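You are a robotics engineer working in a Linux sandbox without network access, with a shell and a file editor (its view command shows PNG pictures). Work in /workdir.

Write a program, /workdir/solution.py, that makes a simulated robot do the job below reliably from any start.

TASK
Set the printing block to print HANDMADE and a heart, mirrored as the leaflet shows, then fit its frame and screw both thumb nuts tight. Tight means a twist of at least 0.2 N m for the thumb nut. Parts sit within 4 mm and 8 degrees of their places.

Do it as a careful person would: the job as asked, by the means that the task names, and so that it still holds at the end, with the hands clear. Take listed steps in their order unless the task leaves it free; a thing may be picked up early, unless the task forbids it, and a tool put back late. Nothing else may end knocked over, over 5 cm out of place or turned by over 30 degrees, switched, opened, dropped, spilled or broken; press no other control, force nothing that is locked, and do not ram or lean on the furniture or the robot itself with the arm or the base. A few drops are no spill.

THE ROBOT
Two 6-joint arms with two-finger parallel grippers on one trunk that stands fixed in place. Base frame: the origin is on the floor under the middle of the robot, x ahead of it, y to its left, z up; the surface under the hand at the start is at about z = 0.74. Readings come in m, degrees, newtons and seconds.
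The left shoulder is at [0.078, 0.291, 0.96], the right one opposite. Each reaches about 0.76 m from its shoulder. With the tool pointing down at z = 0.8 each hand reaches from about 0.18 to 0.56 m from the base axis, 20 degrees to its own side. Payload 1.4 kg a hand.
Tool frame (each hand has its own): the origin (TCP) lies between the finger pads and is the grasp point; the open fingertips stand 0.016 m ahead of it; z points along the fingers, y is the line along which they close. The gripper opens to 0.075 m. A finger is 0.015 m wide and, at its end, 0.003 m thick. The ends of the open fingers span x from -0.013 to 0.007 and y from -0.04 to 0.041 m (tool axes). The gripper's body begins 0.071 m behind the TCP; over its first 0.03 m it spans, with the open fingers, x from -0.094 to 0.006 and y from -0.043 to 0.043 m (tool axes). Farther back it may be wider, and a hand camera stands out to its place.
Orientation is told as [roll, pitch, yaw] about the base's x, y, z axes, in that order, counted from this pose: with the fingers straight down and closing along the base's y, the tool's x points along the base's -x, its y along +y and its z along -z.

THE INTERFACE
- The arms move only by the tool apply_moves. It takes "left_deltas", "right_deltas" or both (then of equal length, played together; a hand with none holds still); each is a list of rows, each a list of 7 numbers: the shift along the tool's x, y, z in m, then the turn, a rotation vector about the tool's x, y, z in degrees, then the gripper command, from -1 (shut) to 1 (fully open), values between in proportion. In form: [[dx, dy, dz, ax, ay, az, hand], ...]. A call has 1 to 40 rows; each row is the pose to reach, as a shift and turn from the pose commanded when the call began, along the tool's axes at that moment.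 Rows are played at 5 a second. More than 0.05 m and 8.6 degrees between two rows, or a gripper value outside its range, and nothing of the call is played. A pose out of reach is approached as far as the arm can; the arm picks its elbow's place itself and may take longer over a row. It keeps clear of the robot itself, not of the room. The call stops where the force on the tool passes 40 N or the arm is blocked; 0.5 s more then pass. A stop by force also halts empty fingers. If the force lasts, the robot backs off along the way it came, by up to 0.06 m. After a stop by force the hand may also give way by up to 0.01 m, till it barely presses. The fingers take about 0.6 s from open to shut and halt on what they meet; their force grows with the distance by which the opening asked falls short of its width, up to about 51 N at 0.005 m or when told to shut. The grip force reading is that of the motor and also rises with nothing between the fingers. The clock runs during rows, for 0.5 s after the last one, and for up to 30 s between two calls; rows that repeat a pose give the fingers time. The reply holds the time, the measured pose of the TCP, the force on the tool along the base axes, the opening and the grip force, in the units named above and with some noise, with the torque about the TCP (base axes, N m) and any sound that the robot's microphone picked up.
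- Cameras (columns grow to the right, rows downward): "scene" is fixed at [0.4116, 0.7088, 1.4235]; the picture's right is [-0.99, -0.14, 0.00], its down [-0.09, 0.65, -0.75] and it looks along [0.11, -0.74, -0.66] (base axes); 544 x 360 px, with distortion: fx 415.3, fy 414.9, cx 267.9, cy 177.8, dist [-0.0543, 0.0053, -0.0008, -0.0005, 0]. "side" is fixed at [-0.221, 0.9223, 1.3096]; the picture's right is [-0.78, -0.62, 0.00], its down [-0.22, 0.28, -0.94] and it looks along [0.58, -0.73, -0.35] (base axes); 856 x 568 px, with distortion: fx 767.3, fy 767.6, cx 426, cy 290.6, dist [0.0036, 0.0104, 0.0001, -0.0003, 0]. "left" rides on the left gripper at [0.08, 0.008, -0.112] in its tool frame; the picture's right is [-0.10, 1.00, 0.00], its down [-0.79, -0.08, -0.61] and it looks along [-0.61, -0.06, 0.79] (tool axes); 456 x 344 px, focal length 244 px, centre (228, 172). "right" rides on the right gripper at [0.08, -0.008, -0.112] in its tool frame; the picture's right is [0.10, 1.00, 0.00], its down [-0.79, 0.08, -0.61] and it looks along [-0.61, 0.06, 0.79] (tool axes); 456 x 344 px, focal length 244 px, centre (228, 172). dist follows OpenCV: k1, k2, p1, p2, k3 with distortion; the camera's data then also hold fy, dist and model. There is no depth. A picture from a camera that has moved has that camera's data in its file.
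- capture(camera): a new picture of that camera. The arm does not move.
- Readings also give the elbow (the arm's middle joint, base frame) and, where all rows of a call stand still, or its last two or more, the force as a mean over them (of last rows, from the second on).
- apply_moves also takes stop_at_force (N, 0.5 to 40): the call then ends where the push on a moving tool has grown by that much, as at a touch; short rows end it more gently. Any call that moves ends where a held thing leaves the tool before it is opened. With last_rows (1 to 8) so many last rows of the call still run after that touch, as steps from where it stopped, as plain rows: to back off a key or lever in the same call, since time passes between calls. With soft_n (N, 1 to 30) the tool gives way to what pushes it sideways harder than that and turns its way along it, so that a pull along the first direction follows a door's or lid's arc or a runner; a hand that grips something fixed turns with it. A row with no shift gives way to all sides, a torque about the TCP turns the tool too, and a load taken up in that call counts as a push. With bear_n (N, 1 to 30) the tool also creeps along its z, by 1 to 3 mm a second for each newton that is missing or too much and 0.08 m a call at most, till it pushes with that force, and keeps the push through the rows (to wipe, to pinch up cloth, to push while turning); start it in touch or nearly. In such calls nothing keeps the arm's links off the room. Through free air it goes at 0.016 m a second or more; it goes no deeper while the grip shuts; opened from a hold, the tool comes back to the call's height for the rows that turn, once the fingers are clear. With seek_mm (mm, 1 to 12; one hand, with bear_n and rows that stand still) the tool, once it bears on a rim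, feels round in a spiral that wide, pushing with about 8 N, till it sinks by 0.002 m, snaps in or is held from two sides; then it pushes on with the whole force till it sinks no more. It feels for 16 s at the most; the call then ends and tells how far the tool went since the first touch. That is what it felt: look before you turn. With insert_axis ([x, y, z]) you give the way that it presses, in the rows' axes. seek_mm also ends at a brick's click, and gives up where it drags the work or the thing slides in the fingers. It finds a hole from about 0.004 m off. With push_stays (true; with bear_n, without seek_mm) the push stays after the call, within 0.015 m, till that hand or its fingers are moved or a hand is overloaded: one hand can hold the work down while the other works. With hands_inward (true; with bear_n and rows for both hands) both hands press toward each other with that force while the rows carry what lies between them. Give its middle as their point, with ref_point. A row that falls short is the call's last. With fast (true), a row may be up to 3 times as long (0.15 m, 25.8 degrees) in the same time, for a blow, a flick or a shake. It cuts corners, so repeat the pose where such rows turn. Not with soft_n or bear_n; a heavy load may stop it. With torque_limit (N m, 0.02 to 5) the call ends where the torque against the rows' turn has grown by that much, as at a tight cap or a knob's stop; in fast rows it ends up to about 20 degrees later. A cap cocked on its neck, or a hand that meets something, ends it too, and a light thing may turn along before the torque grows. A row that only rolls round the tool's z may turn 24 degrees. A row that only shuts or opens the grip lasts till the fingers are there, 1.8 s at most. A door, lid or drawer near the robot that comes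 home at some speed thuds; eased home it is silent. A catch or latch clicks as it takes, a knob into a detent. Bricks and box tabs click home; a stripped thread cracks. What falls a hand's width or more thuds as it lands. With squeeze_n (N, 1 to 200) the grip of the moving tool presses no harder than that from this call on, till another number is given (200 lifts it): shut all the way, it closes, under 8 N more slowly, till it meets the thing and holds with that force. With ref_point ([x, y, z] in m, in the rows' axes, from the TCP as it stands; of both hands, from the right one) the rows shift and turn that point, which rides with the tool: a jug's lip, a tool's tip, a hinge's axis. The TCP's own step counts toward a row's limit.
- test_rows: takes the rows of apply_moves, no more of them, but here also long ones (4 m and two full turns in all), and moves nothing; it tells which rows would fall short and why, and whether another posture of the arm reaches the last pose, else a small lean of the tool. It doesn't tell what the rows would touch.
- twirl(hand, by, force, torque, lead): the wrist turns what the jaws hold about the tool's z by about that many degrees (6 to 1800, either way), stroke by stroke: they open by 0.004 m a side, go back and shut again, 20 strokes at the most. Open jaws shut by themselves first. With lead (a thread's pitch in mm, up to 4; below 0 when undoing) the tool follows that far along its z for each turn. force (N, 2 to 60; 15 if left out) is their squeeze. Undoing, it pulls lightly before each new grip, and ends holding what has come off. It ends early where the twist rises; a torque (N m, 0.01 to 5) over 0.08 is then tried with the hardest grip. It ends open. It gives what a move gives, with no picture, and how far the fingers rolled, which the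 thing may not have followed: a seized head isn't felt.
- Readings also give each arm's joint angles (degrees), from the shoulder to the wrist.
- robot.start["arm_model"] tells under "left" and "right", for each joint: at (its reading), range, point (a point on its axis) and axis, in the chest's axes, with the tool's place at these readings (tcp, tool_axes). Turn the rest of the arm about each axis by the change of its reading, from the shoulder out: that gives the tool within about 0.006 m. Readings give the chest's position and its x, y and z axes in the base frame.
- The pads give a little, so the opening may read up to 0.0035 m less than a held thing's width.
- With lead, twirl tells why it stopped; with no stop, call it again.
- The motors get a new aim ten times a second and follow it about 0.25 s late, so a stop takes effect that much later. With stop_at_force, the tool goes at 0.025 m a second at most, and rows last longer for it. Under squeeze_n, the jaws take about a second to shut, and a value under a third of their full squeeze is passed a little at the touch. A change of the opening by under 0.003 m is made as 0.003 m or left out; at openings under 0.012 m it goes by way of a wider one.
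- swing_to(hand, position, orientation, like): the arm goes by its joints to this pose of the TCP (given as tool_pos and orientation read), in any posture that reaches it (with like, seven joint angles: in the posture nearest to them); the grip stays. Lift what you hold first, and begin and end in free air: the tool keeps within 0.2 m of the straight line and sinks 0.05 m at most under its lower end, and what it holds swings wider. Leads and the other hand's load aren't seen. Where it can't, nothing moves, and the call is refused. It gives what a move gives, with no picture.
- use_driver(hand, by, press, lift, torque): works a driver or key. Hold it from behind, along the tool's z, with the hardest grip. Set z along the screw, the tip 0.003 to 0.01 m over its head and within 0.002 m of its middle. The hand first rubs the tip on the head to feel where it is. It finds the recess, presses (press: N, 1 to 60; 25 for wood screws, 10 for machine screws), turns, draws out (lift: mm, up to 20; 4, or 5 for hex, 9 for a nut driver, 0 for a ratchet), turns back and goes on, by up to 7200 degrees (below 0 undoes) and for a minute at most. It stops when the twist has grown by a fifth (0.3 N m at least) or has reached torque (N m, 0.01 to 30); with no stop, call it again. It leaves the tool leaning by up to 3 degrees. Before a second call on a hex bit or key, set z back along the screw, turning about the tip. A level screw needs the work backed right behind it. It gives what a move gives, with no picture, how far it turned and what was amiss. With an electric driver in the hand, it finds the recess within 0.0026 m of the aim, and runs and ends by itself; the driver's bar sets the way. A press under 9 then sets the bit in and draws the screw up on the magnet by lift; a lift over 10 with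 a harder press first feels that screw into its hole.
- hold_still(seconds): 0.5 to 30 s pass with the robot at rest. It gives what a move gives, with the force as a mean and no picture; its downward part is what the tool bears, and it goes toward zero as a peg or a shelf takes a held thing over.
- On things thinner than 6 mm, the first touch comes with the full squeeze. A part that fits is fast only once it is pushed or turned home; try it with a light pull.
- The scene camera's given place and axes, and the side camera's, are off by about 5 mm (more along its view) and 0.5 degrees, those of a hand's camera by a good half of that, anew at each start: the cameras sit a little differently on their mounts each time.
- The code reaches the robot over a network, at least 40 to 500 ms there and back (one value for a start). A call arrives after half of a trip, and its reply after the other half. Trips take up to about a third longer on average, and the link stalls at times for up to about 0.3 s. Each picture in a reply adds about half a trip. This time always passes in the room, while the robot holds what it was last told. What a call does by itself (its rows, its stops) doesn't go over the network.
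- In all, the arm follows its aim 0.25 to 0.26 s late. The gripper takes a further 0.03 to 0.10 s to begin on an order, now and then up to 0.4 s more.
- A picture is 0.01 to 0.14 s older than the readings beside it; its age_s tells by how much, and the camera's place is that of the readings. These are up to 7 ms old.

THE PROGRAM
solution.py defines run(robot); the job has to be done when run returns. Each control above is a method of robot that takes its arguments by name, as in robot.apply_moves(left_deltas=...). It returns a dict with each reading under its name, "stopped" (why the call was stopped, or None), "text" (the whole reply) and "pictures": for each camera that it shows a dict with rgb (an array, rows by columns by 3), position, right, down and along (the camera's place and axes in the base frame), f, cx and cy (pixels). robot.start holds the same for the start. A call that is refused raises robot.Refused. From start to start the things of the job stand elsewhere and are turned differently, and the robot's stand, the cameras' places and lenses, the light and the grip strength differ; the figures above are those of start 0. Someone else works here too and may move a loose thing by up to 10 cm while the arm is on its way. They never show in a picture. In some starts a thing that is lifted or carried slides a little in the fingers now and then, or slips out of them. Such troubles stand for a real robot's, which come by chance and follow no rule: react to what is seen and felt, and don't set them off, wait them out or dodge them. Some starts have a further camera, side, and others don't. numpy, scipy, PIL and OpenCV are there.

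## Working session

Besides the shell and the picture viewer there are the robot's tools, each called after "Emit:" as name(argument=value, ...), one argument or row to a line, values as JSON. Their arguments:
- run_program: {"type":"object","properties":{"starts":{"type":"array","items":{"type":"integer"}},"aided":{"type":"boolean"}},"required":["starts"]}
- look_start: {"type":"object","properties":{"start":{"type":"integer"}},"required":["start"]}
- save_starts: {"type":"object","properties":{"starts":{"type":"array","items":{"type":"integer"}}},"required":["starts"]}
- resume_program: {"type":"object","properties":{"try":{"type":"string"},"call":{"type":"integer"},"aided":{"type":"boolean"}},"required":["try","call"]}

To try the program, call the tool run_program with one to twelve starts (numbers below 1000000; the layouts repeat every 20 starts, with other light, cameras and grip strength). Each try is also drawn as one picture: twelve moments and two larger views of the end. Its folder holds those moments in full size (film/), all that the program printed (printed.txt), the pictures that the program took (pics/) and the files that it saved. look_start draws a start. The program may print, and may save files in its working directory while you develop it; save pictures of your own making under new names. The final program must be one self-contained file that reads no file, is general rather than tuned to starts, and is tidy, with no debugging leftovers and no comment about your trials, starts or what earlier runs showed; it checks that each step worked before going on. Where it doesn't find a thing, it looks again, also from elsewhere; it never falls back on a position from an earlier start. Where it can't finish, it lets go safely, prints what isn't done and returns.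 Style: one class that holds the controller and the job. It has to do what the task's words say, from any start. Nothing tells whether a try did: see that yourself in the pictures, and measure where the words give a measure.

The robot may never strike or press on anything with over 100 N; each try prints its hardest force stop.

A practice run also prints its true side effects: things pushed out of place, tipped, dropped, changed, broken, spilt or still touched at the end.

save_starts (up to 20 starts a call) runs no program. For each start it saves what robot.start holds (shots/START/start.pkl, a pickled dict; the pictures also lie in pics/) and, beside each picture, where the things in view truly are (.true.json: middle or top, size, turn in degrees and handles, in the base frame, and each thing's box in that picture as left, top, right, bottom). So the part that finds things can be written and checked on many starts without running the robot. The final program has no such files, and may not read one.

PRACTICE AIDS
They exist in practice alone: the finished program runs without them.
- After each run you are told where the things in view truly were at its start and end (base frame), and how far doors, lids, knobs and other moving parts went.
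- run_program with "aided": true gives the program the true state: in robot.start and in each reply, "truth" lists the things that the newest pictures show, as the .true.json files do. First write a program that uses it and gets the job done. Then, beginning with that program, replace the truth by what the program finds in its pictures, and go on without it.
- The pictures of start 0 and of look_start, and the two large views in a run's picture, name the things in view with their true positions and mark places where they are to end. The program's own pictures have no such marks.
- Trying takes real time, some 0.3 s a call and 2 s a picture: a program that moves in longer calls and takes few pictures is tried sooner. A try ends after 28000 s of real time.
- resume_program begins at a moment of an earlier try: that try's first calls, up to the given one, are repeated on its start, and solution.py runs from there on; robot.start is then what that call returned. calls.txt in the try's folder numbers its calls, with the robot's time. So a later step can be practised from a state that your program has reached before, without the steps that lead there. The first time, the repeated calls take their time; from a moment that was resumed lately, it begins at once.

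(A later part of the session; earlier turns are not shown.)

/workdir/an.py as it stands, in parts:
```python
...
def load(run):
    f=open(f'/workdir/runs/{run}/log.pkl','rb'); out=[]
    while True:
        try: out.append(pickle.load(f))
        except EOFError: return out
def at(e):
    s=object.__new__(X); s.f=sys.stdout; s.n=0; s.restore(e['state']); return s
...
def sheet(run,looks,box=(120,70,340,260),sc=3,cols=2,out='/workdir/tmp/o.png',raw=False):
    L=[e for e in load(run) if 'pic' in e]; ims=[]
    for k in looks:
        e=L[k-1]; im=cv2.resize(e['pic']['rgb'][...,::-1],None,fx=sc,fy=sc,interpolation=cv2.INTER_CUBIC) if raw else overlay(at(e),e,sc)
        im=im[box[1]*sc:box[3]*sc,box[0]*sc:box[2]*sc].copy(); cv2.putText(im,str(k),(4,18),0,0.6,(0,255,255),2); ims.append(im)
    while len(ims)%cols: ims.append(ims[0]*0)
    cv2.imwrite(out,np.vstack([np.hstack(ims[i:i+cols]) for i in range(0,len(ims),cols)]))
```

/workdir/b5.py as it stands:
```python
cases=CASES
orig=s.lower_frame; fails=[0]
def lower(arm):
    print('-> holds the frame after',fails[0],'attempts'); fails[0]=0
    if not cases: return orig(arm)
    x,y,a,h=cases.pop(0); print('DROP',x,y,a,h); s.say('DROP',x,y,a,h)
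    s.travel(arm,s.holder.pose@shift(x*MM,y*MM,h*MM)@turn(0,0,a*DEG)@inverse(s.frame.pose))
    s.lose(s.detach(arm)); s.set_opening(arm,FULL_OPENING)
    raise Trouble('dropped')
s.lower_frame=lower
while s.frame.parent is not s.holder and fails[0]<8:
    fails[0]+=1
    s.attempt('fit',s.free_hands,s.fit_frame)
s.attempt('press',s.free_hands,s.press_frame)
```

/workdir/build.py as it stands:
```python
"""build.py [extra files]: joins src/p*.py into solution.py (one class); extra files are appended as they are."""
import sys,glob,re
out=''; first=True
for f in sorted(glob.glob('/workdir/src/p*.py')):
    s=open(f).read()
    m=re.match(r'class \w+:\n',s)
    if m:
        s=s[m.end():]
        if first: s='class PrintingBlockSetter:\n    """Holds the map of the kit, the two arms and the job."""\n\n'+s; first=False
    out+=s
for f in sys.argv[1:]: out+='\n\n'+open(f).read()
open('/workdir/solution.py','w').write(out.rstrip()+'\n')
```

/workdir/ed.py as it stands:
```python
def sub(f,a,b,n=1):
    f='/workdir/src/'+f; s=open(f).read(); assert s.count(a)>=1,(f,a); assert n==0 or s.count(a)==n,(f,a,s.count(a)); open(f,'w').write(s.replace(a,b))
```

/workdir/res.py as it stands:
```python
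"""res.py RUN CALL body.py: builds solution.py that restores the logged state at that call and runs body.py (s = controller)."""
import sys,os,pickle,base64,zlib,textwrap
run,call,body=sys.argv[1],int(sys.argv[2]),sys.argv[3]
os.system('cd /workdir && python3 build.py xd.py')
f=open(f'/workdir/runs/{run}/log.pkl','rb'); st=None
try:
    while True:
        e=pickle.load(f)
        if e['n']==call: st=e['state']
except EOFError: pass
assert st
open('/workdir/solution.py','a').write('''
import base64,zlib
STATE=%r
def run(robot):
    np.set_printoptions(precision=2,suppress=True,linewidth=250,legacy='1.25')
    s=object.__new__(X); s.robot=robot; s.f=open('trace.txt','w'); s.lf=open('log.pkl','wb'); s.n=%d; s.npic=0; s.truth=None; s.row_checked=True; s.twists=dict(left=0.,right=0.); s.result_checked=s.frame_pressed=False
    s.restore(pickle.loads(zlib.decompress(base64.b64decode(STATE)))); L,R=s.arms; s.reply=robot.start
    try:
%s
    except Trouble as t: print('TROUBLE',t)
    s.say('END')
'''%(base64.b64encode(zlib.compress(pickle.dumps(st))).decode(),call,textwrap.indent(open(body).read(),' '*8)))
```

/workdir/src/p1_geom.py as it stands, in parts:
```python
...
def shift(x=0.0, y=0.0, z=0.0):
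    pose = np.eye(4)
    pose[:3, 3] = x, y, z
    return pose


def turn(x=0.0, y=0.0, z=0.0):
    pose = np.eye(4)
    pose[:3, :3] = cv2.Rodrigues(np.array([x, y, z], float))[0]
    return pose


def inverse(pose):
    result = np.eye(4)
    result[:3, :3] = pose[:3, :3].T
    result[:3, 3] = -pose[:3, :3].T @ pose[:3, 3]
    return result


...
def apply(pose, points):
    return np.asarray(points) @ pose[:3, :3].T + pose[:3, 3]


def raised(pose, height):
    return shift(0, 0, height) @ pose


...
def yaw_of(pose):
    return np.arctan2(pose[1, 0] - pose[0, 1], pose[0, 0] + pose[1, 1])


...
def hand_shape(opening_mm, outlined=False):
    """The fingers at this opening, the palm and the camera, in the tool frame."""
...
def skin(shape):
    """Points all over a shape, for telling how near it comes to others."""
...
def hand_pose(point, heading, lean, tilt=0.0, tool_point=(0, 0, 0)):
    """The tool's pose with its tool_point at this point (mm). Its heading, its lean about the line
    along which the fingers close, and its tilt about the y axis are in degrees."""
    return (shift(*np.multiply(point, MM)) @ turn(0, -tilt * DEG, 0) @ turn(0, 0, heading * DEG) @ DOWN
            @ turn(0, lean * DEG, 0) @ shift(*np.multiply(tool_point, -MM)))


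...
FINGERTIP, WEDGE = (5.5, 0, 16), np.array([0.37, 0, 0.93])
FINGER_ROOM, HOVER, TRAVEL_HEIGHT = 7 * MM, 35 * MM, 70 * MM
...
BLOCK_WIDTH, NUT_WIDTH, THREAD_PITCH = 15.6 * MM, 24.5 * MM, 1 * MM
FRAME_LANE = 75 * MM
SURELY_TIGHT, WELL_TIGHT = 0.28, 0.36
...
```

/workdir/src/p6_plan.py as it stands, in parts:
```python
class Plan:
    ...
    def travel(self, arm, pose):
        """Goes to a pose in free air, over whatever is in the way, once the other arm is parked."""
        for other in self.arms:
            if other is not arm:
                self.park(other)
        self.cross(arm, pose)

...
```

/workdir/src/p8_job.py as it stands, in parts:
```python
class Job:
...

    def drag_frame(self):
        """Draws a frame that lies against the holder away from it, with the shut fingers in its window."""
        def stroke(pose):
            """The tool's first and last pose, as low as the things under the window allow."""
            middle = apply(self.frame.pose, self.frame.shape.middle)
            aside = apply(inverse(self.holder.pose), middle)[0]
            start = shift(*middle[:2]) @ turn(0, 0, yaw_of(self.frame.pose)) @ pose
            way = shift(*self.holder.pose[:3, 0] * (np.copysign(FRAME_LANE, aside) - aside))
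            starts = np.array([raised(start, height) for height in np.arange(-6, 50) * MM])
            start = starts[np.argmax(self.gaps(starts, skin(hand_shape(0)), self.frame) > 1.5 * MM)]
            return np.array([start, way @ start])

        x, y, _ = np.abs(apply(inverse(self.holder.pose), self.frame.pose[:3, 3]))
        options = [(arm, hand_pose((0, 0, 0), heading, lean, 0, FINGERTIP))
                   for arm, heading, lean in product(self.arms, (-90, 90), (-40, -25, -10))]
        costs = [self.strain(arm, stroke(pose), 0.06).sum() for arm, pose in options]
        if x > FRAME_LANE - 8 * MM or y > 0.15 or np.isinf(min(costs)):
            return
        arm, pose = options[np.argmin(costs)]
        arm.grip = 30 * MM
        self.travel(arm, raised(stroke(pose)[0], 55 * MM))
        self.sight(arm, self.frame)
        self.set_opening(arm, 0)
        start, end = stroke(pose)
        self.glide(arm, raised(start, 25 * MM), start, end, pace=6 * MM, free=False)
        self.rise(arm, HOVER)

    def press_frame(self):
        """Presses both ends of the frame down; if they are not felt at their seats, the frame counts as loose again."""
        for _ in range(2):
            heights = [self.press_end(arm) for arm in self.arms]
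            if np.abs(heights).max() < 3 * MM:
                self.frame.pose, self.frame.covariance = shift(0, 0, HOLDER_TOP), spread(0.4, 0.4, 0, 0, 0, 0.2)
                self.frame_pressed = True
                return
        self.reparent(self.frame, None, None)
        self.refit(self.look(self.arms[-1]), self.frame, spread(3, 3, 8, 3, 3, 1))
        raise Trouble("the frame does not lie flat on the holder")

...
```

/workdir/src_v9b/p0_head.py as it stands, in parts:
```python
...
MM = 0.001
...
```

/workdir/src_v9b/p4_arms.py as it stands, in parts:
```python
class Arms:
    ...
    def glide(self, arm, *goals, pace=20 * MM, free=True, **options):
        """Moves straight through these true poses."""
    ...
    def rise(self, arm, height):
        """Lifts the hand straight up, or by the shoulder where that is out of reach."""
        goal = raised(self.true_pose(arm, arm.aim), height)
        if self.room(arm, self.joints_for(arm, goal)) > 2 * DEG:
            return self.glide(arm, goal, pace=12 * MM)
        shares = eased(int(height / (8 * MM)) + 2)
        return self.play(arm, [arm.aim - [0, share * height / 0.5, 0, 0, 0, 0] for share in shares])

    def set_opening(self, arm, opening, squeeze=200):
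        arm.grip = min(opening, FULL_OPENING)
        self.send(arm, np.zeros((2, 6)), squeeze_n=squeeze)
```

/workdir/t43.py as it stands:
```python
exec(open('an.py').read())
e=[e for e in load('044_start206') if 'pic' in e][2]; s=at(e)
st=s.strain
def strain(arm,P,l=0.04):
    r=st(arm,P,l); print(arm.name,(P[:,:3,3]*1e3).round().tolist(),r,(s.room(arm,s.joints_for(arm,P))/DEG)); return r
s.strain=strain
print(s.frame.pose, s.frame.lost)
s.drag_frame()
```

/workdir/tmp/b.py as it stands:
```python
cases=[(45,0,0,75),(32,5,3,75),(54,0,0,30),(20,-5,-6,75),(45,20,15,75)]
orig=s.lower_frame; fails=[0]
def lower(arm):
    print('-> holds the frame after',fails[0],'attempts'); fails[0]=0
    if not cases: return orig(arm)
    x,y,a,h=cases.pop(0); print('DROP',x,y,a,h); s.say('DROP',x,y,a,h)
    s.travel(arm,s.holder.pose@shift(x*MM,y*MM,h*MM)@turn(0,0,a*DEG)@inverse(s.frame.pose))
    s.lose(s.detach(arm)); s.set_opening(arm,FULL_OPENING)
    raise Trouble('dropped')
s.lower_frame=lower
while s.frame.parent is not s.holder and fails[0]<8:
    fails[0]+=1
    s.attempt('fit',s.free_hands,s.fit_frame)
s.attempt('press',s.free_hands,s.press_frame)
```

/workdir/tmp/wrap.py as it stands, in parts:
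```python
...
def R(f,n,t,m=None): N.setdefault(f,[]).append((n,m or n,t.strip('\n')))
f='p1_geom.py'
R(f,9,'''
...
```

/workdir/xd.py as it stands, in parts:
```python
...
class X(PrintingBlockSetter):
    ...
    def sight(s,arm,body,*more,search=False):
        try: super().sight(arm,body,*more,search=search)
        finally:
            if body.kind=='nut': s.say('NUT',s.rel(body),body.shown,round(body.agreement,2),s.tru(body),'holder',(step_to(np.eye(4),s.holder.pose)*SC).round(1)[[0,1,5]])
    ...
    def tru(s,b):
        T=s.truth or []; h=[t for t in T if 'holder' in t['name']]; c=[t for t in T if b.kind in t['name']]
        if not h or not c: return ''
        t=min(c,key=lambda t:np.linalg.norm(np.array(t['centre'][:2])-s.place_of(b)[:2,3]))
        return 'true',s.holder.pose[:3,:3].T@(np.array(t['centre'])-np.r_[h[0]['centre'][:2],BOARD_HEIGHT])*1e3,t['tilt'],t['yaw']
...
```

```bash
cd /workdir && python3 - <<'E'
import re
f='/workdir/src/p8_job.py'; t=open(f).read()
a=t.index('    def drag_frame(self):'); b=t.index('    def press_frame(self):')
t=t[:a]+'''    def drag_stroke(self, heading, lean, tilt):
        """The tool's first and last pose in drawing the frame to its lane, as low as the things under it allow."""
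        middle = apply(self.frame.pose, self.frame.shape.middle)
        aside = apply(inverse(self.holder.pose), middle)[0]
        way = shift(*self.holder.pose[:3, 0] * (np.copysign(FRAME_LANE, aside) - aside))
        window = shift(*middle[:2]) @ turn(0, 0, yaw_of(self.frame.pose))
        first, last = (window @ hand_pose((0, 0, 0), heading, lean, tilt + more, FINGERTIP) for more in (0, 15))
        heights = np.arange(-6, 60) * MM
        gaps = self.gaps(np.array([raised(first, height) for height in heights]), skin(hand_shape(0)), self.frame)
        return raised(np.array([first, way @ last]), heights[np.argmax(gaps > min(2 * MM, gaps[-1] - MM))])

    def drag_frame(self):
        """Draws a frame that lies against the holder away from it, with the shut fingers in its window."""
        x, y, _ = np.abs(apply(inverse(self.holder.pose), self.frame.pose[:3, 3]))
        options = list(product(self.arms, (-90, 90), (-50, -40, -25), (0, 10)))
        costs = [self.strain(arm, self.drag_stroke(heading, lean, tilt), 55 * MM).sum() + tilt / 10
                 for arm, heading, lean, tilt in options]
        if x < FRAME_LANE - 8 * MM and y < 0.15 and np.isfinite(min(costs)):
            arm, *posture = options[np.argmin(costs)]
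            arm.grip = 30 * MM
            self.travel(arm, raised(self.drag_stroke(*posture)[0], 55 * MM))
            self.sight(arm, self.frame)
            self.set_opening(arm, 0)
            first, last = self.drag_stroke(*posture)
            self.glide(arm, raised(first, 30 * MM), first, last, pace=6 * MM, free=False)
            self.rise(arm, HOVER)

'''+t[b:]
open(f,'w').write(t)
E
python3 build.py xd.py; python3 t43.py 2>&1 | head -32
```

```text
[[ 0.7  0.   0.7  0.5]
 [-0.   1.  -0.   0.1]
 [-0.7 -0.   0.7  0. ]
 [ 0.   0.   0.   1. ]] False
left [[519.0, 67.0, 19.0], [548.0, 66.0, 19.0]] [0. 0.] [37.2 45.3]
left [[516.0, 67.0, 27.0], [546.0, 66.0, 26.0]] [0. 0.] [44.3 46.6]
left [[519.0, 64.0, 19.0], [548.0, 64.0, 18.0]] [0.1 0. ] [30.9 44. ]
left [[516.0, 64.0, 21.0], [545.0, 64.0, 19.0]] [0. 0.] [49.  47.6]
left [[519.0, 60.0, 20.0], [547.0, 59.0, 19.0]] [0.5 0. ] [16.  34.8]
left [[516.0, 60.0, 20.0], [544.0, 59.0, 18.0]] [0. 0.] [39.4 50.3]
left [[519.0, 49.0, 19.0], [548.0, 49.0, 19.0]] [inf inf] [-66.1 -58.4]
left [[516.0, 49.0, 27.0], [545.0, 49.0, 26.0]] [inf inf] [-52.7 -46.1]
left [[519.0, 52.0, 19.0], [547.0, 52.0, 18.0]] [inf inf] [-52.3 -41.4]
left [[516.0, 52.0, 21.0], [545.0, 52.0, 19.0]] [inf inf] [-36.9 -27.1]
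left [[519.0, 56.0, 20.0], [547.0, 56.0, 19.0]] [inf inf] [-33.8 -20.2]
left [[516.0, 56.0, 20.0], [544.0, 56.0, 18.0]] [inf inf] [-4.9 -5.9]
right [[519.0, 67.0, 19.0], [548.0, 66.0, 19.0]] [inf inf] [-104.8  -98.9]
right [[516.0, 67.0, 27.0], [546.0, 66.0, 26.0]] [inf inf] [-92.8 -88.2]
right [[519.0, 64.0, 19.0], [548.0, 64.0, 18.0]] [inf inf] [-87.1 -78. ]
right [[516.0, 64.0, 21.0], [545.0, 64.0, 19.0]] [inf inf] [-73.2 -65.4]
right [[519.0, 60.0, 20.0], [547.0, 59.0, 19.0]] [inf inf] [-61.7 -49.5]
right [[516.0, 60.0, 20.0], [544.0, 59.0, 18.0]] [inf inf] [-46.  -34.9]
right [[519.0, 49.0, 19.0], [548.0, 49.0, 19.0]] [0. 0.] [35.2 42.9]
right [[516.0, 49.0, 27.0], [545.0, 49.0, 26.0]] [0. 0.] [48.7 54.1]
right [[519.0, 52.0, 19.0], [547.0, 52.0, 18.0]] [0.2 0. ] [22.3 34.7]
right [[516.0, 52.0, 21.0], [545.0, 52.0, 19.0]] [0. 0.] [40.2 48.4]
right [[519.0, 56.0, 20.0], [547.0, 56.0, 19.0]] [inf 0.6] [-21.5  13.6]
right [[516.0, 56.0, 20.0], [544.0, 56.0, 18.0]] [0.2 0. ] [20.1 34. ]
Traceback (most recent call last):
  File "<string>", line 1948, in send
  File "<string>", line 864, in send
AttributeError: 'X' object has no attribute 'robot'. Did you mean: 'room'?
```

```bash
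cd /workdir && python3 - <<'E'
from ed import sub
sub('p8_job.py',"55 * MM).sum() + tilt / 10\n","55 * MM).sum() + tilt / 10 - lean / 40\n")
E
python3 res.py 043_start206 205 tmp/b.py
```

```text
(no output)
```

Emit:
resume_program(
  try="043_start206",
  call=205,
  aided=true,
)

```text
start 206: the program ran to its end; ended at 1146 s after 217 calls; force stops 0; side effects: none; picture: runs/045_start206/film.png
truly, at the start (base frame, m): type holder middle [0.478, 0.054, 0.768], turned -91.0 degrees; letter h block middle [0.556, -0.132, 0.766], turned -85.0 degrees; letter a block middle [0.491, 0.299, 0.766], turned -89.0 degrees; letter n block middle [0.56, 0.238, 0.766], turned -94.0 degrees; letter d block middle [0.42, 0.24, 0.766], turned -87.0 degrees; letter m block middle [0.486, -0.131, 0.766], turned -95.0 degrees; letter a block middle [0.485, -0.191, 0.766], turned -88.0 degrees; letter d block middle [0.555, -0.192, 0.766], turned 86.0 degrees; letter e block middle [0.416, -0.13, 0.766], turned 92.0 degrees; heart block middle [0.49, 0.239, 0.766], turned 89.0 degrees; locking frame middle [0.613, 0.052, 0.763], turned -91.0 degrees; thumb nut middle [0.406, 0.099, 0.754], turned -91.0 degrees; thumb nut middle [0.405, 0.011, 0.754], turned -91.0 degrees; letter t block middle [0.421, 0.3, 0.766], turned -97.0 degrees; printing project board middle [0.523, 0.053, 0.751], turned -91.0 degrees; letter l block middle [0.561, 0.298, 0.766], turned -86.0 degrees
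truly, at the end (base frame, m): type holder middle [0.476, 0.053, 0.768], turned -89.0 degrees; letter h block middle [0.476, -0.011, 0.778], turned -89.0 degrees; letter a block middle [0.476, 0.005, 0.778], turned -89.0 degrees; letter n block middle [0.476, 0.021, 0.778], turned -89.0 degrees; letter d block middle [0.476, 0.036, 0.778], turned -89.0 degrees; letter m block middle [0.476, 0.052, 0.778], turned -89.0 degrees; letter a block middle [0.475, 0.068, 0.778], turned -89.0 degrees; letter d block middle [0.475, 0.084, 0.778], turned -89.0 degrees; letter e block middle [0.475, 0.1, 0.778], turned -89.0 degrees; heart block middle [0.474, 0.116, 0.778], turned -89.0 degrees; locking frame middle [0.475, 0.053, 0.775], turned -89.0 degrees; thumb nut middle [0.406, 0.099, 0.754], turned -91.0 degrees; thumb nut middle [0.405, 0.011, 0.754], turned -91.0 degrees; printing project board middle [0.523, 0.053, 0.751], turned -91.0 degrees; letter k block middle [0.415, -0.19, 0.766], turned -91.0 degrees; letter t block middle [0.421, 0.3, 0.766], turned -97.0 degrees
-> holds the frame after 1 attempts
DROP 45 0 0 75
An attempt to fit failed: dropped.
An attempt to fit failed: the frame can't be gripped where it seems to lie.
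An attempt to fit failed: the frame can't be gripped where it seems to lie.
An attempt to fit failed: the frame can't be gripped where it seems to lie.
-> holds the frame after 4 attempts
DROP 32 5 3 75
An attempt to fit failed: dropped.
An attempt to fit failed: the frame is not seen where it should be.
An attempt to fit failed: the frame can't be gripped where it seems to lie.
-> holds the frame after 3 attempts
DROP 54 0 0 30
An attempt to fit failed: dropped.
An attempt to fit failed: the frame can't be gripped where it seems to lie.
-> holds the frame after 3 attempts
DROP 20 -5 -6 75
An attempt to fit failed: dropped.
An attempt to fit failed: the frame can't be gripped where it seems to lie.
-> holds the frame after 2 attempts
DROP 45 20 15 75
An attempt to fit failed: dropped.
-> holds the frame after 2 attempts
```

```bash
cd /workdir && cut -c1-200 runs/045_start206/trace.txt | sed -n 12,125p
```

```text
213 DROP 45 0 0 75
214   move l 20 t498 miss [-1.4  1.4 -1.1  0.5  0.5  0.6] open 42.9 F [0. 1. 2.] Tz -0.01  
215   move l 2 t500 miss [ 1.1  0.8 -0.5  0.3  0.2  0.6] open 74.9 F [-6.  3.  2.] Tz 0.0  
215 TROUBLE dropped
215 STEP fit t500 wall 22
216   move l 40 t508 miss [ 1.8 -1.   1.3 -0.4 -0.8 -0.9] open 74.9 F [-9.  1. -1.] Tz -0.01  
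217   move l 10 t511 miss [ 2.  -0.4  1.3 -0.2 -0.4 -0.1] open 74.9 F [-9.  2. -0.] Tz -0.02  
218 look 3 l True 93 0.61 inn [-0.2 -0.2 -1.   0.1  0.1  0. ] 2.4s  [('nut', None, 11, 0.45, False), ('nut', None, 17, 0.58, False)]
218 AT frame [48.5  2.4 11.3 -0.1 32.6  0.1] ('true', array([49.98,  1.78, 15.  ]), 33, -91.0)
218 NO PLAN
219   move l 40 t524 miss [ 1.1 -0.7  0.9  0.1 -0.1  0.4] open 29.6 F [-2.  1.  1.] Tz 0.06  
220   move l 8 t527 miss [ 2.6 -1.6  3.1 -0.2 -0.9 -0.1] open 29.6 F [-1.  0.  2.] Tz 0.01  
221 look 4 l True 120 0.99 inn [ 0.2 -0.   0.8 -0.  -0.1  0.1] 0.1s  
222   move l 2 t528 miss [ 2.7 -1.6  2.2 -0.2 -0.8 -0.2] open 0.0 F [-8.  3.  1.] Tz 0.04  
223   move l 32 t535 miss [-3.9 -0.3 -1.9  0.1  1.2 -0.3] open 0.0 F [ 6. -2. -2.] Tz -0.01  
224   move l 6 t537 miss [-0.8 -0.9 -0.6 -0.   0.1 -0.2] open 0.0 F [ 1.  0. -4.] Tz 0.02  
224 TROUBLE the frame can't be gripped where it seems to lie
224 STEP fit t537 wall 53
225   move l 2 t538 miss [-1.7 -0.9 -0.4  0.   0.2 -0.2] open 30.0 F [ 8. -3. -2.] Tz 0.01  
226   move l 6 t540 miss [ 0.3 -0.7  0.2 -0.1 -0.2 -0.2] open 30.0 F [ 1. -1. -3.] Tz 0.01  
227   move l 40 t549 miss [-0.4  0.2 -0.6  0.  -0.1 -0.5] open 74.5 F [-10.   1.  -1.] Tz -0.05  
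228   move l 9 t552 miss [-0.   1.  -1.4  0.   0.4  0.3] open 74.5 F [ 3. -1.  1.] Tz -0.04  
229 look 5 l True 72 0.83 inn [-0.3 -0.3 -1.2  0.   0.   0. ] 1.8s  [('nut', None, 17, 0.58, False)]
229 AT frame [63.   1.5 -0.   0.   0.  -0.6] ('true', array([62.97,  2.04,  3.  ]), 0, -91.0)
229 NO PLAN
230   move l 40 t573 miss [-0.3 -0.1  0.7  0.2  0.2  0.3] open 30.0 F [-9.  2. -0.] Tz 0.04  
231   move l 9 t575 miss [ 1.3 -0.7  1.1 -0.2 -0.5 -0.1] open 30.0 F [-10.   3.  -0.] Tz 0.01  
232 look 6 l True 160 0.84 inn [-0.8  0.4  0.5 -0.   0.   0.1] 1.3s  [('holder', None, 41, 0.46, False)]
233   move l 2 t578 miss [ 2.1 -0.8  1.2 -0.2 -0.6 -0.1] open 0.0 F [-11.   3.   0.] Tz 0.04  
234   move l 31 t585 miss [-3.9  0.1 -1.5  0.1  0.7 -0.1] open 0.0 F [ 4. -1. -2.] Tz -0.01  
235   move l 6 t587 miss [-1.4 -0.  -1.  -0.1 -0.1 -0.1] open 0.0 F [-0. -1. -3.] Tz 0.0  
235 TROUBLE the frame can't be gripped where it seems to lie
235 STEP fit t587 wall 95
236   move l 2 t588 miss [-0.5 -0.5  1.1 -0.1 -0.1 -0.1] open 30.0 F [-2.  0. -1.] Tz 0.01  
237   move l 6 t590 miss [-0.3 -0.7  0.4  0.   0.1 -0.2] open 30.0 F [ 1. -0. -3.] Tz -0.01  
238   move l 40 t598 miss [-0.1  0.2 -0.4  0.  -0.  -0.2] open 74.9 F [-8.  1. -1.] Tz -0.03  
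239   move l 9 t601 miss [0.5 0.1 0.7 0.2 0.2 0.2] open 74.9 F [-5.  1.  0.] Tz -0.01  
240 look 7 l True 93 0.77 inn [-0.7 -0.3 -0.9 -0.   0.1 -0. ] 1.9s  [('nut', None, 11, 0.55, False), ('nut', None, 16, 0.56, False)]
240 AT frame [63.8  1.3 -0.   0.   0.  -0.8] ('true', array([63.98,  2.05,  3.  ]), 0, -91.0)
240 NO PLAN
241   move l 25 t619 miss [ 0.3  0.3  0.7 -0.1 -0.4  0.2] open 74.9 F [4. 0. 2.] Tz 0.02  
242   move r 33 t626 miss [-0.2 -0.2 -1.3 -0.  -0.1  0. ] open 31.2 F [-7. -3.  2.] Tz -0.02  
243 look 8 r True 140 0.84 inn [-0.8  0.5  0.7 -0.1  0.2  0. ] 0.0s  
244   move r 2 t628 miss [ 0.7  1.  -0.1  0.1 -0.4  0.1] open 0.0 F [-10.  -5.   1.] Tz -0.06  
245   move r 31 t634 miss [-2.8 -0.3 -2.4 -0.1  1.1  0.4] open 0.0 F [ 7.  4. -4.] Tz 0.02  
246   move r 6 t636 miss [ 0.5  0.6 -0.5  0.  -0.2  0.2] open 0.0 F [ 0.  0. -4.] Tz -0.01  
246 TROUBLE the frame can't be gripped where it seems to lie
246 STEP fit t636 wall 135
247   move r 2 t638 miss [ 0.3  0.7 -0.4  0.  -0.2  0.2] open 30.0 F [ 3.  2. -3.] Tz 0.0  
248   move r 6 t639 miss [ 0.6 -0.2 -0.   0.1 -0.1  0.1] open 30.0 F [-0.  0. -3.] Tz -0.01  
249   move r 18 t644 miss [-0.6  0.4 -0.8 -0.1  0.2 -0.3] open 74.9 F [ 3.  3. -1.] Tz 0.06  
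250 look 9 r True 102 0.97 inn [ 0.  -0.3 -0.6 -0.2  0.1 -0.1] 2.6s  
250 AT frame [64.4  1.9 -0.   0.   0.  -0.9] ('true', array([63.98,  1.9 ,  3.  ]), 0, -91.0)
250 PLAN frame None left psi -91 slant 40 tilt -2 cost 1.93 None 2.7s
251   move r 30 t656 miss [ 0.7 -0.2  1.5  0.2  0.1  0.2] open 74.9 F [ 5. -1. -0.] Tz -0.05  
252   move l 28 t662 miss [-2.5  0.1 -0.1  0.1  0.5 -0.3] open 58.1 F [-2.  1.  2.] Tz 0.01  
253 look 10 l True 166 0.85 inn [-1.2 -0.3  0.8  0.   0.  -0. ] 0.3s  
254   move l 6 t664 miss [ 0.7 -1.5 -1.1 -0.1 -0.   0. ] open 58.1 F [-4.  1.  2.] Tz 0.01  
255   move l 2 t666 miss [ 1.5 -0.9  0.  -0.2 -0.3  0.1] open 58.1 F [ 2. -1.  3.] Tz 0.02  
256   move l 2 t667 miss [ 1.3 -1.  -0.4 -0.4  0.   0.3] open 43.3 F [-10.   2.   2.] Tz 0.0  
257   move l 6 t669 miss [-1.8 -0.2 -1.4 -0.1  0.7  0.3] open 43.3 F [-0. -0. -4.] Tz -0.01  
258 look 11 l True 107 0.91 inn [-0.2  0.5 -0.8 -0.  -0.   0. ] 0.4s ('held', 76, 0.66, array([-0.5, -0.2, -0.2,  1.2, -0.1, -0.7])) 
258 DROP 32 5 3 75
259   move l 13 t673 miss [-0.5  2.2 -1.6  0.6 -0.1  0.1] open 43.3 F [-1.  1.  1.] Tz -0.05  
260   move l 2 t674 miss [ 2.9  1.5 -0.8  0.3 -0.8  0.3] open 74.9 F [-8.  2.  0.] Tz 0.02  
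260 TROUBLE dropped
260 STEP fit t674 wall 174
261   move l 40 t683 miss [ 0.4 -0.1  0.5 -0.2 -0.5 -0.7] open 74.9 F [ 0. -0. -3.] Tz -0.05  
262   move l 7 t685 miss [ 0.7 -0.6  2.  -0.4 -0.4 -0.3] open 74.9 F [ 7. -1. -1.] Tz -0.06  
263 look 12 l True 93 0.63 inn [ 0.6 -0.7 -0.3  0.  -0.  -0. ] 2.2s  [('frame', None, 0, 0.0, True), ('nut', None, 9, 0.44, False)]
264   move l 25 t693 miss [ 1.4  0.8 -1.2 -0.1 -0.6 -0.2] open 74.9 F [4. 0. 0.] Tz 0.03  
265 AT frame [48.6 10.2 12.   0.   0.   0.2] ('true', array([47.9 ,  7.63, 15.  ]), 35, -91.0)
265 NO PLAN
266   move l 27 t712 miss [ 2.  -0.7 -0.8  0.  -0.4 -0. ] open 30.0 F [-10.   2.   1.] Tz 0.06  
267 look 14 l True 114 0.77 inn [-0.7 -0.5  0.9 -0.1 -0.2  0.1] 0.4s  [('frame', None, 38, 0.19, False)]
268 look 15 l True 113 0.76 inn [ 0.1  0.   0.1  0.  -0.   0. ] 0.4s  [('frame', None, 38, 0.19, False)]
268 TROUBLE the frame is not seen where it should be
268 STEP fit t712 wall 210
269   move l 40 t722 miss [ 0.1  0.6  0.1 -0.1  0.1 -0.3] open 74.9 F [ 5. -2. -1.] Tz -0.01  
270   move l 8 t724 miss [-0.3 -0.3 -0.1 -0.1  0.3  0. ] open 74.9 F [ 6. -2. -2.] Tz -0.04  
271 look 16 l True 73 0.74 inn [-0.4 -0.3 -0.2 -0.  -0.1 -0. ] 3.1s  [('nut', None, 8, 0.38, False), ('nut', None, 17, 0.58, False)]
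271 AT frame [49.4 12.9  0.   0.2 21.6  0.2] ('true', array([47.89,  7.74, 15.  ]), 35, -91.0)
271 NO PLAN
272   move l 40 t739 miss [-0.7  0.6 -1.1  0.2  0.4  0.7] open 30.0 F [-1.  1.  2.] Tz 0.08  
273   move l 8 t741 miss [-0.4 -0.1 -0.5 -0.1 -0.1 -0.2] open 30.0 F [-6.  1.  1.] Tz 0.03  
274 look 17 l True 138 0.93 inn [ 0.3 -0.3  0.7 -0.  -0.1  0.1] 0.1s  
275   move l 2 t743 miss [ 1.3 -1.1 -1.2 -0.1 -0.2 -0.3] open 0.0 F [-9.  3.  0.] Tz 0.05  
276   move l 31 t750 miss [-4.4  0.4 -1.9  0.3  1.   0.1] open 0.0 F [ 8. -2. -3.] Tz -0.02  
277   move l 6 t752 miss [-0.3 -0.3 -0.6  0.2  0.1  0.1] open 0.0 F [ 0.  0. -4.] Tz -0.03  
277 TROUBLE the frame can't be gripped where it seems to lie
277 STEP fit t752 wall 245
278   move l 2 t753 miss [-1.   0.4  0.6  0.2  0.   0.3] open 30.0 F [ 3. -1. -2.] Tz 0.03  
279   move l 6 t755 miss [ 0.3  1.3 -0.9  0.3 -0.2  0. ] open 30.0 F [-0. -0. -1.] Tz 0.01  
280   move l 40 t764 miss [-0.2 -0.4  0.2 -0.3 -0.1 -0.6] open 74.9 F [-0.  0.  2.] Tz -0.05  
281   move l 9 t766 miss [-0.4 -0.1 -1.2  0.   0.4  0. ] open 74.9 F [-8.  1. -2.] Tz -0.02  
282 look 18 l True 68 0.84 inn [ 0.3  0.5 -0.6  0.   0.1  0.1] 1.9s  [('nut', None, 6, 0.33, False), ('nut', None, 17, 0.58, False)]
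282 AT frame [64.1  7.6 -0.   0.   0.  -1.3] ('true', array([63.89,  7.98,  3.  ]), 0, -92.0)
282 PLAN frame None left psi -91 slant 40 tilt -2 cost 1.93 None 3.0s
283   move l 40 t780 miss [ 1.   0.8  0.2 -0.   0.3  0.6] open 58.1 F [-10.   3.  -0.] Tz 0.01  
284   move l 10 t782 miss [ 1.1 -1.1  2.3 -0.4 -0.4 -0.1] open 58.1 F [0. 0. 2.] Tz 0.01  
285 look 19 l True 165 0.84 inn [-0.5  0.5  0.6  0.  -0.   0.1] 0.3s  
286   move l 6 t785 miss [ 0.1 -1.7  1.5 -0.9 -0.1 -0.2] open 58.1 F [-5.  2.  3.] Tz 0.04  
287   move l 2 t786 miss [ 1.  -2.5  0.9 -0.9 -0.2 -0.2] open 57.7 F [-9.  3.  3.] Tz -0.03  
288   move l 2 t787 miss [ 0.4 -2.2  0.1 -0.8  0.1 -0.3] open 43.3 F [-10.   3.   4.] Tz 0.01  
289   move l 6 t789 miss [-2.4 -0.2 -1.9 -0.1  0.4 -0.2] open 43.3 F [-0.  0. -4.] Tz 0.0  
290 look 20 l True 114 0.9 inn [-0.6  0.4 -0.5 -0.   0.1 -0. ] 0.4s ('held', 79, 0.6, array([ 0.6,  0.1, -0.2, -0. , -0.2,  0.1])) 
290 DROP 54 0 0 30
291   move l 12 t793 miss [-1.2 -0.4 -0.6  0.2  0.2  0.5] open 43.3 F [-0.  0.  1.] Tz -0.01  
292   move l 2 t794 miss [ 0.  -0.2 -0.4  0.1  0.2  0.5] open 74.9 F [-10.   3.   0.] Tz 0.0  
292 TROUBLE dropped
292 STEP fit t794 wall 282
293   move l 6 t796 miss [-0.3  0.3  0.3  0.2  0.5  0.4] open 74.9 F [ 2. -1. -3.] Tz 0.07  
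294   move l 40 t805 miss [ 0.8  0.4  1.4  0.3 -0.5 -0.7] open 74.9 F [-3.  0. -2.] Tz -0.04  
295   move l 8 t807 miss [ 0.6  0.7 -0.2  0.1 -0.1 -0.2] open 74.9 F [10. -2.  0.] Tz -0.03  
```

```bash
cd /workdir && python3 - <<'E'
from ed import sub
sub('p1_geom.py',"FRAME_LANE = 75 * MM","FRAME_LANE = 81 * MM")
sub('p8_job.py',"if x < FRAME_LANE - 8 * MM and","if x < FRAME_LANE - 13 * MM and")
E
for r in runs/041_*; do echo -n "$r "; grep -m1 "STEP fit the frame" $r/trace.txt | cut -d' ' -f1 | tr '\n' ' '; python3 - $r <<'E'
import sys,pickle
f=open(sys.argv[1]+'/log.pkl','rb')
e=pickle.load(f); print(e['state'][1]['pose'][:2,3].round(3))
E
done; grep -E "AT frame|DROP|PLAN|TROUBLE" runs/045_start206/trace.txt | tail -22 | cut -c1-170
```

```text
runs/041_start1006 223 [0.482 0.049]
runs/041_start1015 216 [0.466 0.079]
runs/041_start1018 211 [0.485 0.052]
runs/041_start1029 209 [0.462 0.096]
runs/041_start1033 195 [0.482 0.031]
runs/041_start1034 209 [0.467 0.064]
runs/041_start1043 203 [0.475 0.002]
runs/041_start1044 203 [0.48  0.046]
runs/041_start1050 218 [0.48  0.089]
runs/041_start1057 185 [0.463 0.057]
runs/041_start1061 195 [0.484 0.018]
runs/041_start119 218 [0.497 0.028]
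290 DROP 54 0 0 30
292 TROUBLE dropped
296 AT frame [53.6 -2.2 -0.   0.  -0.   0.5] ('true', array([53.04, -2.17,  3.  ]), 0, -90.0)
296 NO PLAN
302 TROUBLE the frame can't be gripped where it seems to lie
307 AT frame [64.2 -2.   1.  -1.1  2.1 -0.1] ('true', array([64.04, -2.03,  3.  ]), 0, -91.0)
307 PLAN frame None left psi 89 slant 16 tilt 0 cost 1.53 [66. 61. -0.  0.  0.  0.] 13.1s
322 AT frame [66.1 60.2 -0.   0.   0.  -0.5] ('true', array([65.39, 61.66,  3.  ]), 0, -91.0)
322 PLAN frame None left psi -91 slant 40 tilt -0 cost 1.40 None 1.5s
330 DROP 20 -5 -6 75
332 TROUBLE dropped
335 AT frame [46.8 -3.3 12.5 -0.1 35.   0.2] ('true', array([48.02, -3.71, 15.  ]), 35, -90.0)
335 NO PLAN
341 TROUBLE the frame can't be gripped where it seems to lie
346 AT frame [64.3 -3.9 -0.   0.  -0.  -0.7] ('true', array([64.02, -3.63,  3.  ]), 0, -91.0)
346 PLAN frame None left psi -90 slant 40 tilt -2 cost 1.93 None 3.2s
356 DROP 45 20 15 75
358 TROUBLE dropped
361 AT frame [63.7 34.5  0.5 -0.6  1.   2.6] ('true', array([62.83, 34.32,  3.  ]), 0, -87.0)
361 PLAN frame None left psi 93 slant 16 tilt 3 cost 1.53 [68. 60. -0.  0. -0. -1.] 11.6s
377 AT frame [66.3 60.6 -0.   0.  -0.  -1.6] ('true', array([65.18, 61.81,  3.  ]), 0, -91.0)
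377 PLAN frame None left psi -91 slant 40 tilt 0 cost 1.40 None 1.4s
```

```bash
cd /workdir && sed 's/CASES/[(40,0,0,85),(10,-10,8,85),(85,0,0,85),(28,15,-12,85),(105,10,5,85),(4,6,2,70),(-30,0,0,75),(70,0,25,85)]/' b5.py > tmp/b.py && python3 res.py 041_start119 218 tmp/b.py
```

```text
(no output)
```

Emit:
resume_program(
  try="041_start119",
  call=218,
  aided=true,
)

```text
start 119: the program ran to its end; ended at 1306 s after 303 calls; force stops 0; side effects: none; picture: runs/046_start119/film.png
truly, at the start (base frame, m): type holder middle [0.485, 0.025, 0.768], turned -87.0 degrees; letter h block middle [0.574, -0.156, 0.766], turned -81.0 degrees; letter a block middle [0.484, 0.27, 0.766], turned -85.0 degrees; letter n block middle [0.557, 0.214, 0.766], turned -90.0 degrees; letter d block middle [0.417, 0.207, 0.766], turned -83.0 degrees; letter m block middle [0.504, -0.159, 0.766], turned -91.0 degrees; letter a block middle [0.507, -0.219, 0.766], turned -84.0 degrees; letter d block middle [0.577, -0.216, 0.766], turned 90.0 degrees; letter e block middle [0.434, -0.162, 0.766], turned 96.0 degrees; heart block middle [0.487, 0.211, 0.766], turned 93.0 degrees; locking frame middle [0.62, 0.031, 0.763], turned -87.0 degrees; thumb nut middle [0.411, 0.066, 0.754], turned -87.0 degrees; thumb nut middle [0.415, -0.022, 0.754], turned -87.0 degrees; letter t block middle [0.414, 0.267, 0.766], turned -93.0 degrees; letter k block middle [0.437, -0.222, 0.766], turned -87.0 degrees; printing project board middle [0.53, 0.027, 0.751], turned -87.0 degrees
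truly, at the end (base frame, m): type holder middle [0.483, 0.025, 0.768], turned -86.0 degrees; letter h block middle [0.487, -0.039, 0.778], turned -87.0 degrees; letter a block middle [0.486, -0.023, 0.778], turned -86.0 degrees; letter n block middle [0.485, -0.007, 0.778], turned -86.0 degrees; letter d block middle [0.484, 0.008, 0.778], turned -86.0 degrees; letter m block middle [0.483, 0.024, 0.778], turned -86.0 degrees; letter a block middle [0.482, 0.04, 0.778], turned -86.0 degrees; letter d block middle [0.481, 0.056, 0.778], turned -86.0 degrees; letter e block middle [0.48, 0.072, 0.778], turned -86.0 degrees; heart block middle [0.479, 0.088, 0.778], turned -86.0 degrees; locking frame middle [0.54, 0.047, 0.751], turned -88.0 degrees; thumb nut middle [0.41, 0.066, 0.754], turned -87.0 degrees; thumb nut middle [0.414, -0.022, 0.754], turned -87.0 degrees; printing project board middle [0.53, 0.027, 0.751], turned -87.0 degrees; letter k block middle [0.437, -0.222, 0.766], turned -87.0 degrees; letter t block middle [0.414, 0.267, 0.766], turned -93.0 degrees
-> holds the frame after 1 attempts
DROP 40 0 0 85
An attempt to fit failed: dropped.
An attempt to fit failed: the frame can't be gripped where it seems to lie.
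-> holds the frame after 2 attempts
DROP 10 -10 8 85
An attempt to fit failed: dropped.
An attempt to fit failed: the frame can't be gripped where it seems to lie.
-> holds the frame after 2 attempts
DROP 85 0 0 85
An attempt to fit failed: dropped.
-> holds the frame after 1 attempts
DROP 28 15 -12 85
An attempt to fit failed: a pose is out of reach.
-> holds the frame after 1 attempts
DROP 105 10 5 85
An attempt to fit failed: a pose is out of reach.
-> holds the frame after 1 attempts
DROP 4 6 2 70
An attempt to fit failed: dropped.
An attempt to fit failed: the frame is not found.
An attempt to fit failed: the frame is not found.
An attempt to fit failed: the frame is not found.
An attempt to fit failed: the frame is not found.
An attempt to fit failed: the frame is not found.
An attempt to fit failed: the frame is not found.
An attempt to fit failed: the frame is not found.
An attempt to fit failed: the frame is not found.
An attempt to press failed: the frame does not lie flat on the holder.
```

```bash
cd /workdir && grep -nE "AT frame|DROP|PLAN|TROUBLE|look" runs/046_start119/trace.txt | cut -c1-190 | sed -n 1,60p; python3 - <<'E'
exec(open('an.py').read())
L=[e for e in load('046_start119') if 'pic' in e]
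for i,e in enumerate(L):
    s=at(e)
    if i<40: print(i+1,e['n'],s.frame.lost,s.tru(s.frame) if not setattr(s,'truth',e['truth']) else '')
E
```

```text
2:218 AT frame [135.6   0.1  12.   -0.    0.   -0.1] 
3:218 PLAN frame None left psi -92 slant 41 tilt 12 cost 1.20 None 0.4s
5:220 look 1 l True 124 0.99 inn [ 0.5 -0.5  0.2  0.1  0.   0.1] 0.4s  
11:226 look 2 l True 128 0.94 inn [-0.2  0.2 -0.9  0.1  0.   0.1] 0.1s ('held', 61, 0.72, array([-1.1, -0.1, -0.3,  0.2,  0.1,  0.1])) 
12:226 DROP 40 0 0 85
15:228 TROUBLE dropped
19:231 look 3 l True 93 0.54 inn [ 0.   0.2 -0.7  0.1  0.1 -0.1] 6.5s  [('holder', None, 49, 0.58, False), ('nut', None, 9, 0.44, False), ('nut', None, 17, 0.17, False)]
20:231 AT frame [42.9  4.  12.5 -0.  35.   0. ] ('true', array([43.19,  2.94, 17.  ]), 41, -87.0)
21:231 NO PLAN
24:234 look 4 l True 167 0.77 inn [ 0.4 -0.1  0.1 -0.  -0.   0. ] 0.4s  [('frame', None, 82, 0.46, False)]
28:237 TROUBLE the frame can't be gripped where it seems to lie
34:242 look 5 l True 96 0.8 inn [ 0.  -0.1 -0.1  0.1  0.1  0.1] 2.2s  [('nut', None, 9, 0.33, False), ('nut', None, 17, 0.42, False)]
35:242 AT frame [68.7  2.4  0.  -0.   0.  -0.8] ('true', array([68.21,  2.78,  3.  ]), 0, -88.0)
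36:242 PLAN frame None left psi -88 slant 40 tilt -0 cost 1.40 None 1.5s
39:245 look 6 l True 139 0.86 inn [0.1 0.3 0.4 0.  0.1 0. ] 0.4s  
44:250 look 7 l True 113 0.99 inn [ 0.1  0.1 -0.9 -0.   0.1  0. ] 0.1s ('held', 76, 1.0, array([-0.4, -0.1,  0.2,  0. ,  0.1,  0.1])) 
45:250 DROP 10 -10 8 85
48:252 TROUBLE dropped
52:255 look 8 l True 129 0.68 inn [-0.6 -0.2 -0.1  0.1 -0.1 -0.1] 4.1s  [('nut', None, 17, 0.35, False), ('nut', None, 17, 0.58, False)]
53:255 AT frame [44.   1.1 12.5  0.  35.  -0.1] ('true', array([45.09,  0.82, 16.  ]), 38, -87.0)
54:255 NO PLAN
57:258 look 9 l True 136 0.88 inn [ 0.4  0.1  0.6 -0.1 -0.   0. ] 0.1s  
61:261 TROUBLE the frame can't be gripped where it seems to lie
67:266 look 10 l True 94 0.81 inn [-0.2  0.2 -1.1  0.1  0.1  0. ] 2.0s  [('nut', None, 17, 0.42, False)]
68:266 AT frame [69.9  0.3 -0.  -0.   0.  -0.1] ('true', array([70.06, -0.3 ,  3.  ]), 0, -88.0)
69:266 PLAN frame None left psi -87 slant 40 tilt -0 cost 1.40 None 1.5s
72:269 look 11 l True 134 0.9 inn [0.5 0.4 0.8 0.  0.  0.1] 0.4s  
77:274 look 12 l True 115 0.95 inn [-0.8  0.  -0.9 -0.   0.2 -0. ] 0.1s ('held', 76, 0.71, array([ 0.3, -0.1, -0.3,  0.3,  0.1, -0.2])) 
78:274 DROP 85 0 0 85
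81:276 TROUBLE dropped
84:278 look 13 l True 55 1.0 inn [ 0.  -0.3  0.3 -0.  -0.1 -0.1] 2.8s  
85:278 AT frame [ 88.4  -1.    8.3   0.2 -21.9   0.5] ('true', array([87.09, -0.23, 11.  ]), 23, -87.0)
86:278 PLAN frame None left psi -92 slant 42 tilt 14 cost 1.53 None 2.7s
88:280 look 14 l True 131 0.95 inn [ 0.1  0.3  0.8  0.1 -0.   0. ] 0.4s  
93:285 look 15 l True 134 0.83 inn [-0.   0.  -0.9 -0.   0.1  0. ] 0.4s ('held', 73, 0.61, array([ 0.3, -0.1,  0.1, -0.3,  0.2,  0.4])) 
94:285 DROP 28 15 -12 85
95:285 TROUBLE a pose is out of reach
99:288 look 16 l True 149 0.89 inn [ 0.4 -0.1  0.4 -0.  -0.2  0. ] 0.3s ('held', 77, 0.85, array([ 0. , -0. , -0.1,  0. , -0.1, -0.1])) 
103:292 look 17 l True 186 0.84 inn [-0.1  0.2 -0.2 -0.  -0.1  0. ] 1.1s  [('holder', None, 81, 0.59, False)]
104:292 AT frame [ 68.7 101.5   0.    0.   -0.   -0. ] ('true', array([ 67.98, 101.85,   3.  ]), 0, -87.0)
105:292 PLAN frame None left psi -87 slant 40 tilt 0 cost 1.40 None 1.1s
107:294 look 18 l True 174 0.8 inn [ 0.1  0.1  0.8  0.  -0.1 -0. ] 1.2s  [('holder', None, 74, 0.55, False)]
112:299 look 19 l True 151 0.94 inn [-0.2 -0.2 -0.8  0.   0.1  0. ] 0.1s ('held', 79, 0.99, array([ 0.8, -0.1, -0.5, -0.1,  0. ,  0.1])) 
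113:299 DROP 105 10 5 85
114:299 TROUBLE a pose is out of reach
118:302 look 20 l True 148 0.95 inn [ 0.2  0.   0.  -0.  -0.1  0. ] 0.4s ('held', 76, 1.0, array([ 0. ,  0. , -0.1, -0. , -0. ,  0. ])) 
122:306 look 21 l True 179 0.79 inn [-0.4 -0.2  0.3  0.   0.1 -0.1] 1.1s  [('holder', None, 79, 0.55, False)]
123:306 AT frame [69.2 99.6  0.   0.  -0.  -0.3] ('true', array([68.96, 98.71,  3.  ]), 0, -88.0)
124:306 PLAN frame None left psi -88 slant 40 tilt 2 cost 1.53 None 1.2s
126:308 look 22 l True 177 0.81 inn [ 0.3 -0.2  0.7 -0.1 -0.1 -0. ] 1.3s  [('holder', None, 77, 0.57, False)]
131:313 look 23 l True 148 0.95 inn [-0.5 -0.2 -0.9  0.1  0.1 -0. ] 0.1s ('held', 74, 1.0, array([ 0.2, -0.1,  0.2, -0.2,  0.1,  0.2])) 
132:313 DROP 4 6 2 70
135:315 TROUBLE dropped
139:318 look 24 l True 120 0.67 inn [-0.3 -0.3  0.1 -0.  -0.2  0. ] 4.6s  [('holder', None, 73, 0.57, False), ('frame', None, 0, 0.0, True), ('block', 'heart', 10, 0.0, False), ('block', 'D'
142:322 look 26 l True 48 1.0 inn [ 0.5  0.5 -0.7 -0.1 -0.2 -0. ] 0.3s  [('frame', None, 0, 0.0, True)]
144:324 look 27 l True 49 0.96 inn [-0.6  0.2  0.4  0.  -0.  -0. ] 0.6s  [('frame', None, 0, 0.0, True)]
146:326 look 28 l True 217 0.86 inn [-0.5 -0.3  0.8 -0.   0.1 -0.2] 1.4s  [('frame', None, 0, 0.0, True), ('block', 'heart', 10, 0.0, False), ('block', 'D', 10, 0.0, False), ('block', 'A', 1
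148:328 look 29 l True 112 0.85 inn [-0.1  0.1 -0.1  0.1  0.  -0.1] 0.7s  [('frame', None, 0, 0.0, True), ('block', 'heart', 10, 0.0, False)]
150:330 look 30 l True 69 0.84 inn [ 0.3 -0.3  0.3 -0.1  0.  -0.1] 0.6s  [('frame', None, 0, 0.0, True)]
153:333 look 31 r True 181 0.83 inn [-1.   0.2  0.7  0.   0.1 -0.1] 0.7s  [('frame', None, 0, 0.0, True), ('block', 'D', 10, 0.0, False), ('nut', None, 17, 0.47, False), ('block', 'A', 10, 0
1 220 False ('true', array([135.1,  -0.5,  15. ]), 0, -87.0)
2 226 False ('true', array([130.2,   1.7,  48. ]), 1, -87.0)
3 231 False ('true', array([43.2,  2.9, 17. ]), 41, -87.0)
4 234 False ('true', array([43.2,  2.9, 17. ]), 41, -87.0)
5 242 False ('true', array([68.2,  2.8,  3. ]), 0, -88.0)
6 245 False ('true', array([68.2,  2.7,  3. ]), 0, -88.0)
7 250 False ('true', array([65.2,  2.9, 34. ]), 1, -89.0)
8 255 False ('true', array([45.1,  0.8, 16. ]), 38, -87.0)
9 258 False ('true', array([45.1,  0.8, 16. ]), 38, -87.0)
10 266 False ('true', array([70.1, -0.3,  3. ]), 0, -88.0)
11 269 False ('true', array([70.1, -0.3,  3. ]), 0, -88.0)
12 274 False ('true', array([67.1,  0.8, 34. ]), 1, -88.0)
13 278 False ('true', array([87.1, -0.2, 11. ]), 23, -87.0)
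14 280 False ('true', array([87.1, -0.2, 11. ]), 23, -87.0)
15 285 False ('true', array([83.1,  1. , 40. ]), 21, -87.0)
16 288 False ('true', array([ 69. , 101.8,  38. ]), 0, -87.0)
17 292 False ('true', array([ 68. , 101.8,   3. ]), 0, -87.0)
18 294 False ('true', array([ 68. , 101.8,   3. ]), 0, -87.0)
19 299 False ('true', array([ 66.1, 103.9,  35. ]), 1, -87.0)
20 302 False ('true', array([66.9, 99.9, 37. ]), 0, -88.0)
21 306 False ('true', array([69. , 98.7,  3. ]), 0, -88.0)
22 308 False ('true', array([69. , 98.7,  3. ]), 0, -88.0)
23 313 False ('true', array([67.1, 99.8, 34. ]), 0, -87.0)
24 318 True ('true', array([11.4,  7.5, 42. ]), 48, -83.0)
25 322 True ('true', array([11.1,  7.8, 42. ]), 48, -83.0)
26 324 True ('true', array([11.1,  7.8, 42. ]), 48, -83.0)
27 326 True ('true', array([11.4,  7.5, 42. ]), 48, -83.0)
28 328 True ('true', array([11.4,  7.5, 42. ]), 48, -83.0)
29 330 True ('true', array([11.4,  7.5, 42. ]), 48, -83.0)
30 333 True ('true', array([11.4,  7.5, 42. ]), 48, -83.0)
31 335 True ('true', array([11.4,  7.5, 42. ]), 48, -83.0)
32 337 True ('true', array([11.4,  7.5, 42. ]), 48, -83.0)
33 339 True ('true', array([11.4,  7.5, 42. ]), 48, -83.0)
34 341 True ('true', array([11.4,  7.5, 42. ]), 48, -83.0)
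35 345 True ('true', array([11.1,  7.8, 42. ]), 48, -83.0)
36 347 True ('true', array([11.1,  7.8, 42. ]), 48, -83.0)
37 349 True ('true', array([11.3,  7.5, 42. ]), 48, -83.0)
38 351 True ('true', array([11.3,  7.5, 42. ]), 48, -83.0)
39 353 True ('true', array([11.3,  7.5, 42. ]), 48, -83.0)
40 356 True ('true', array([11.4,  7.5, 42. ]), 48, -83.0)
```

```bash
cd /workdir && python3 - <<'E'
exec(open('an.py').read())
sheet('046_start119',[24,28,31,34],box=(0,0,456,260),sc=2,cols=2,raw=True)
im=cv2.imread('tmp/o.png'); cv2.imwrite('tmp/o.png',cv2.resize(im,None,fx=.8,fy=.8))
E
```

```text
(no output)
```

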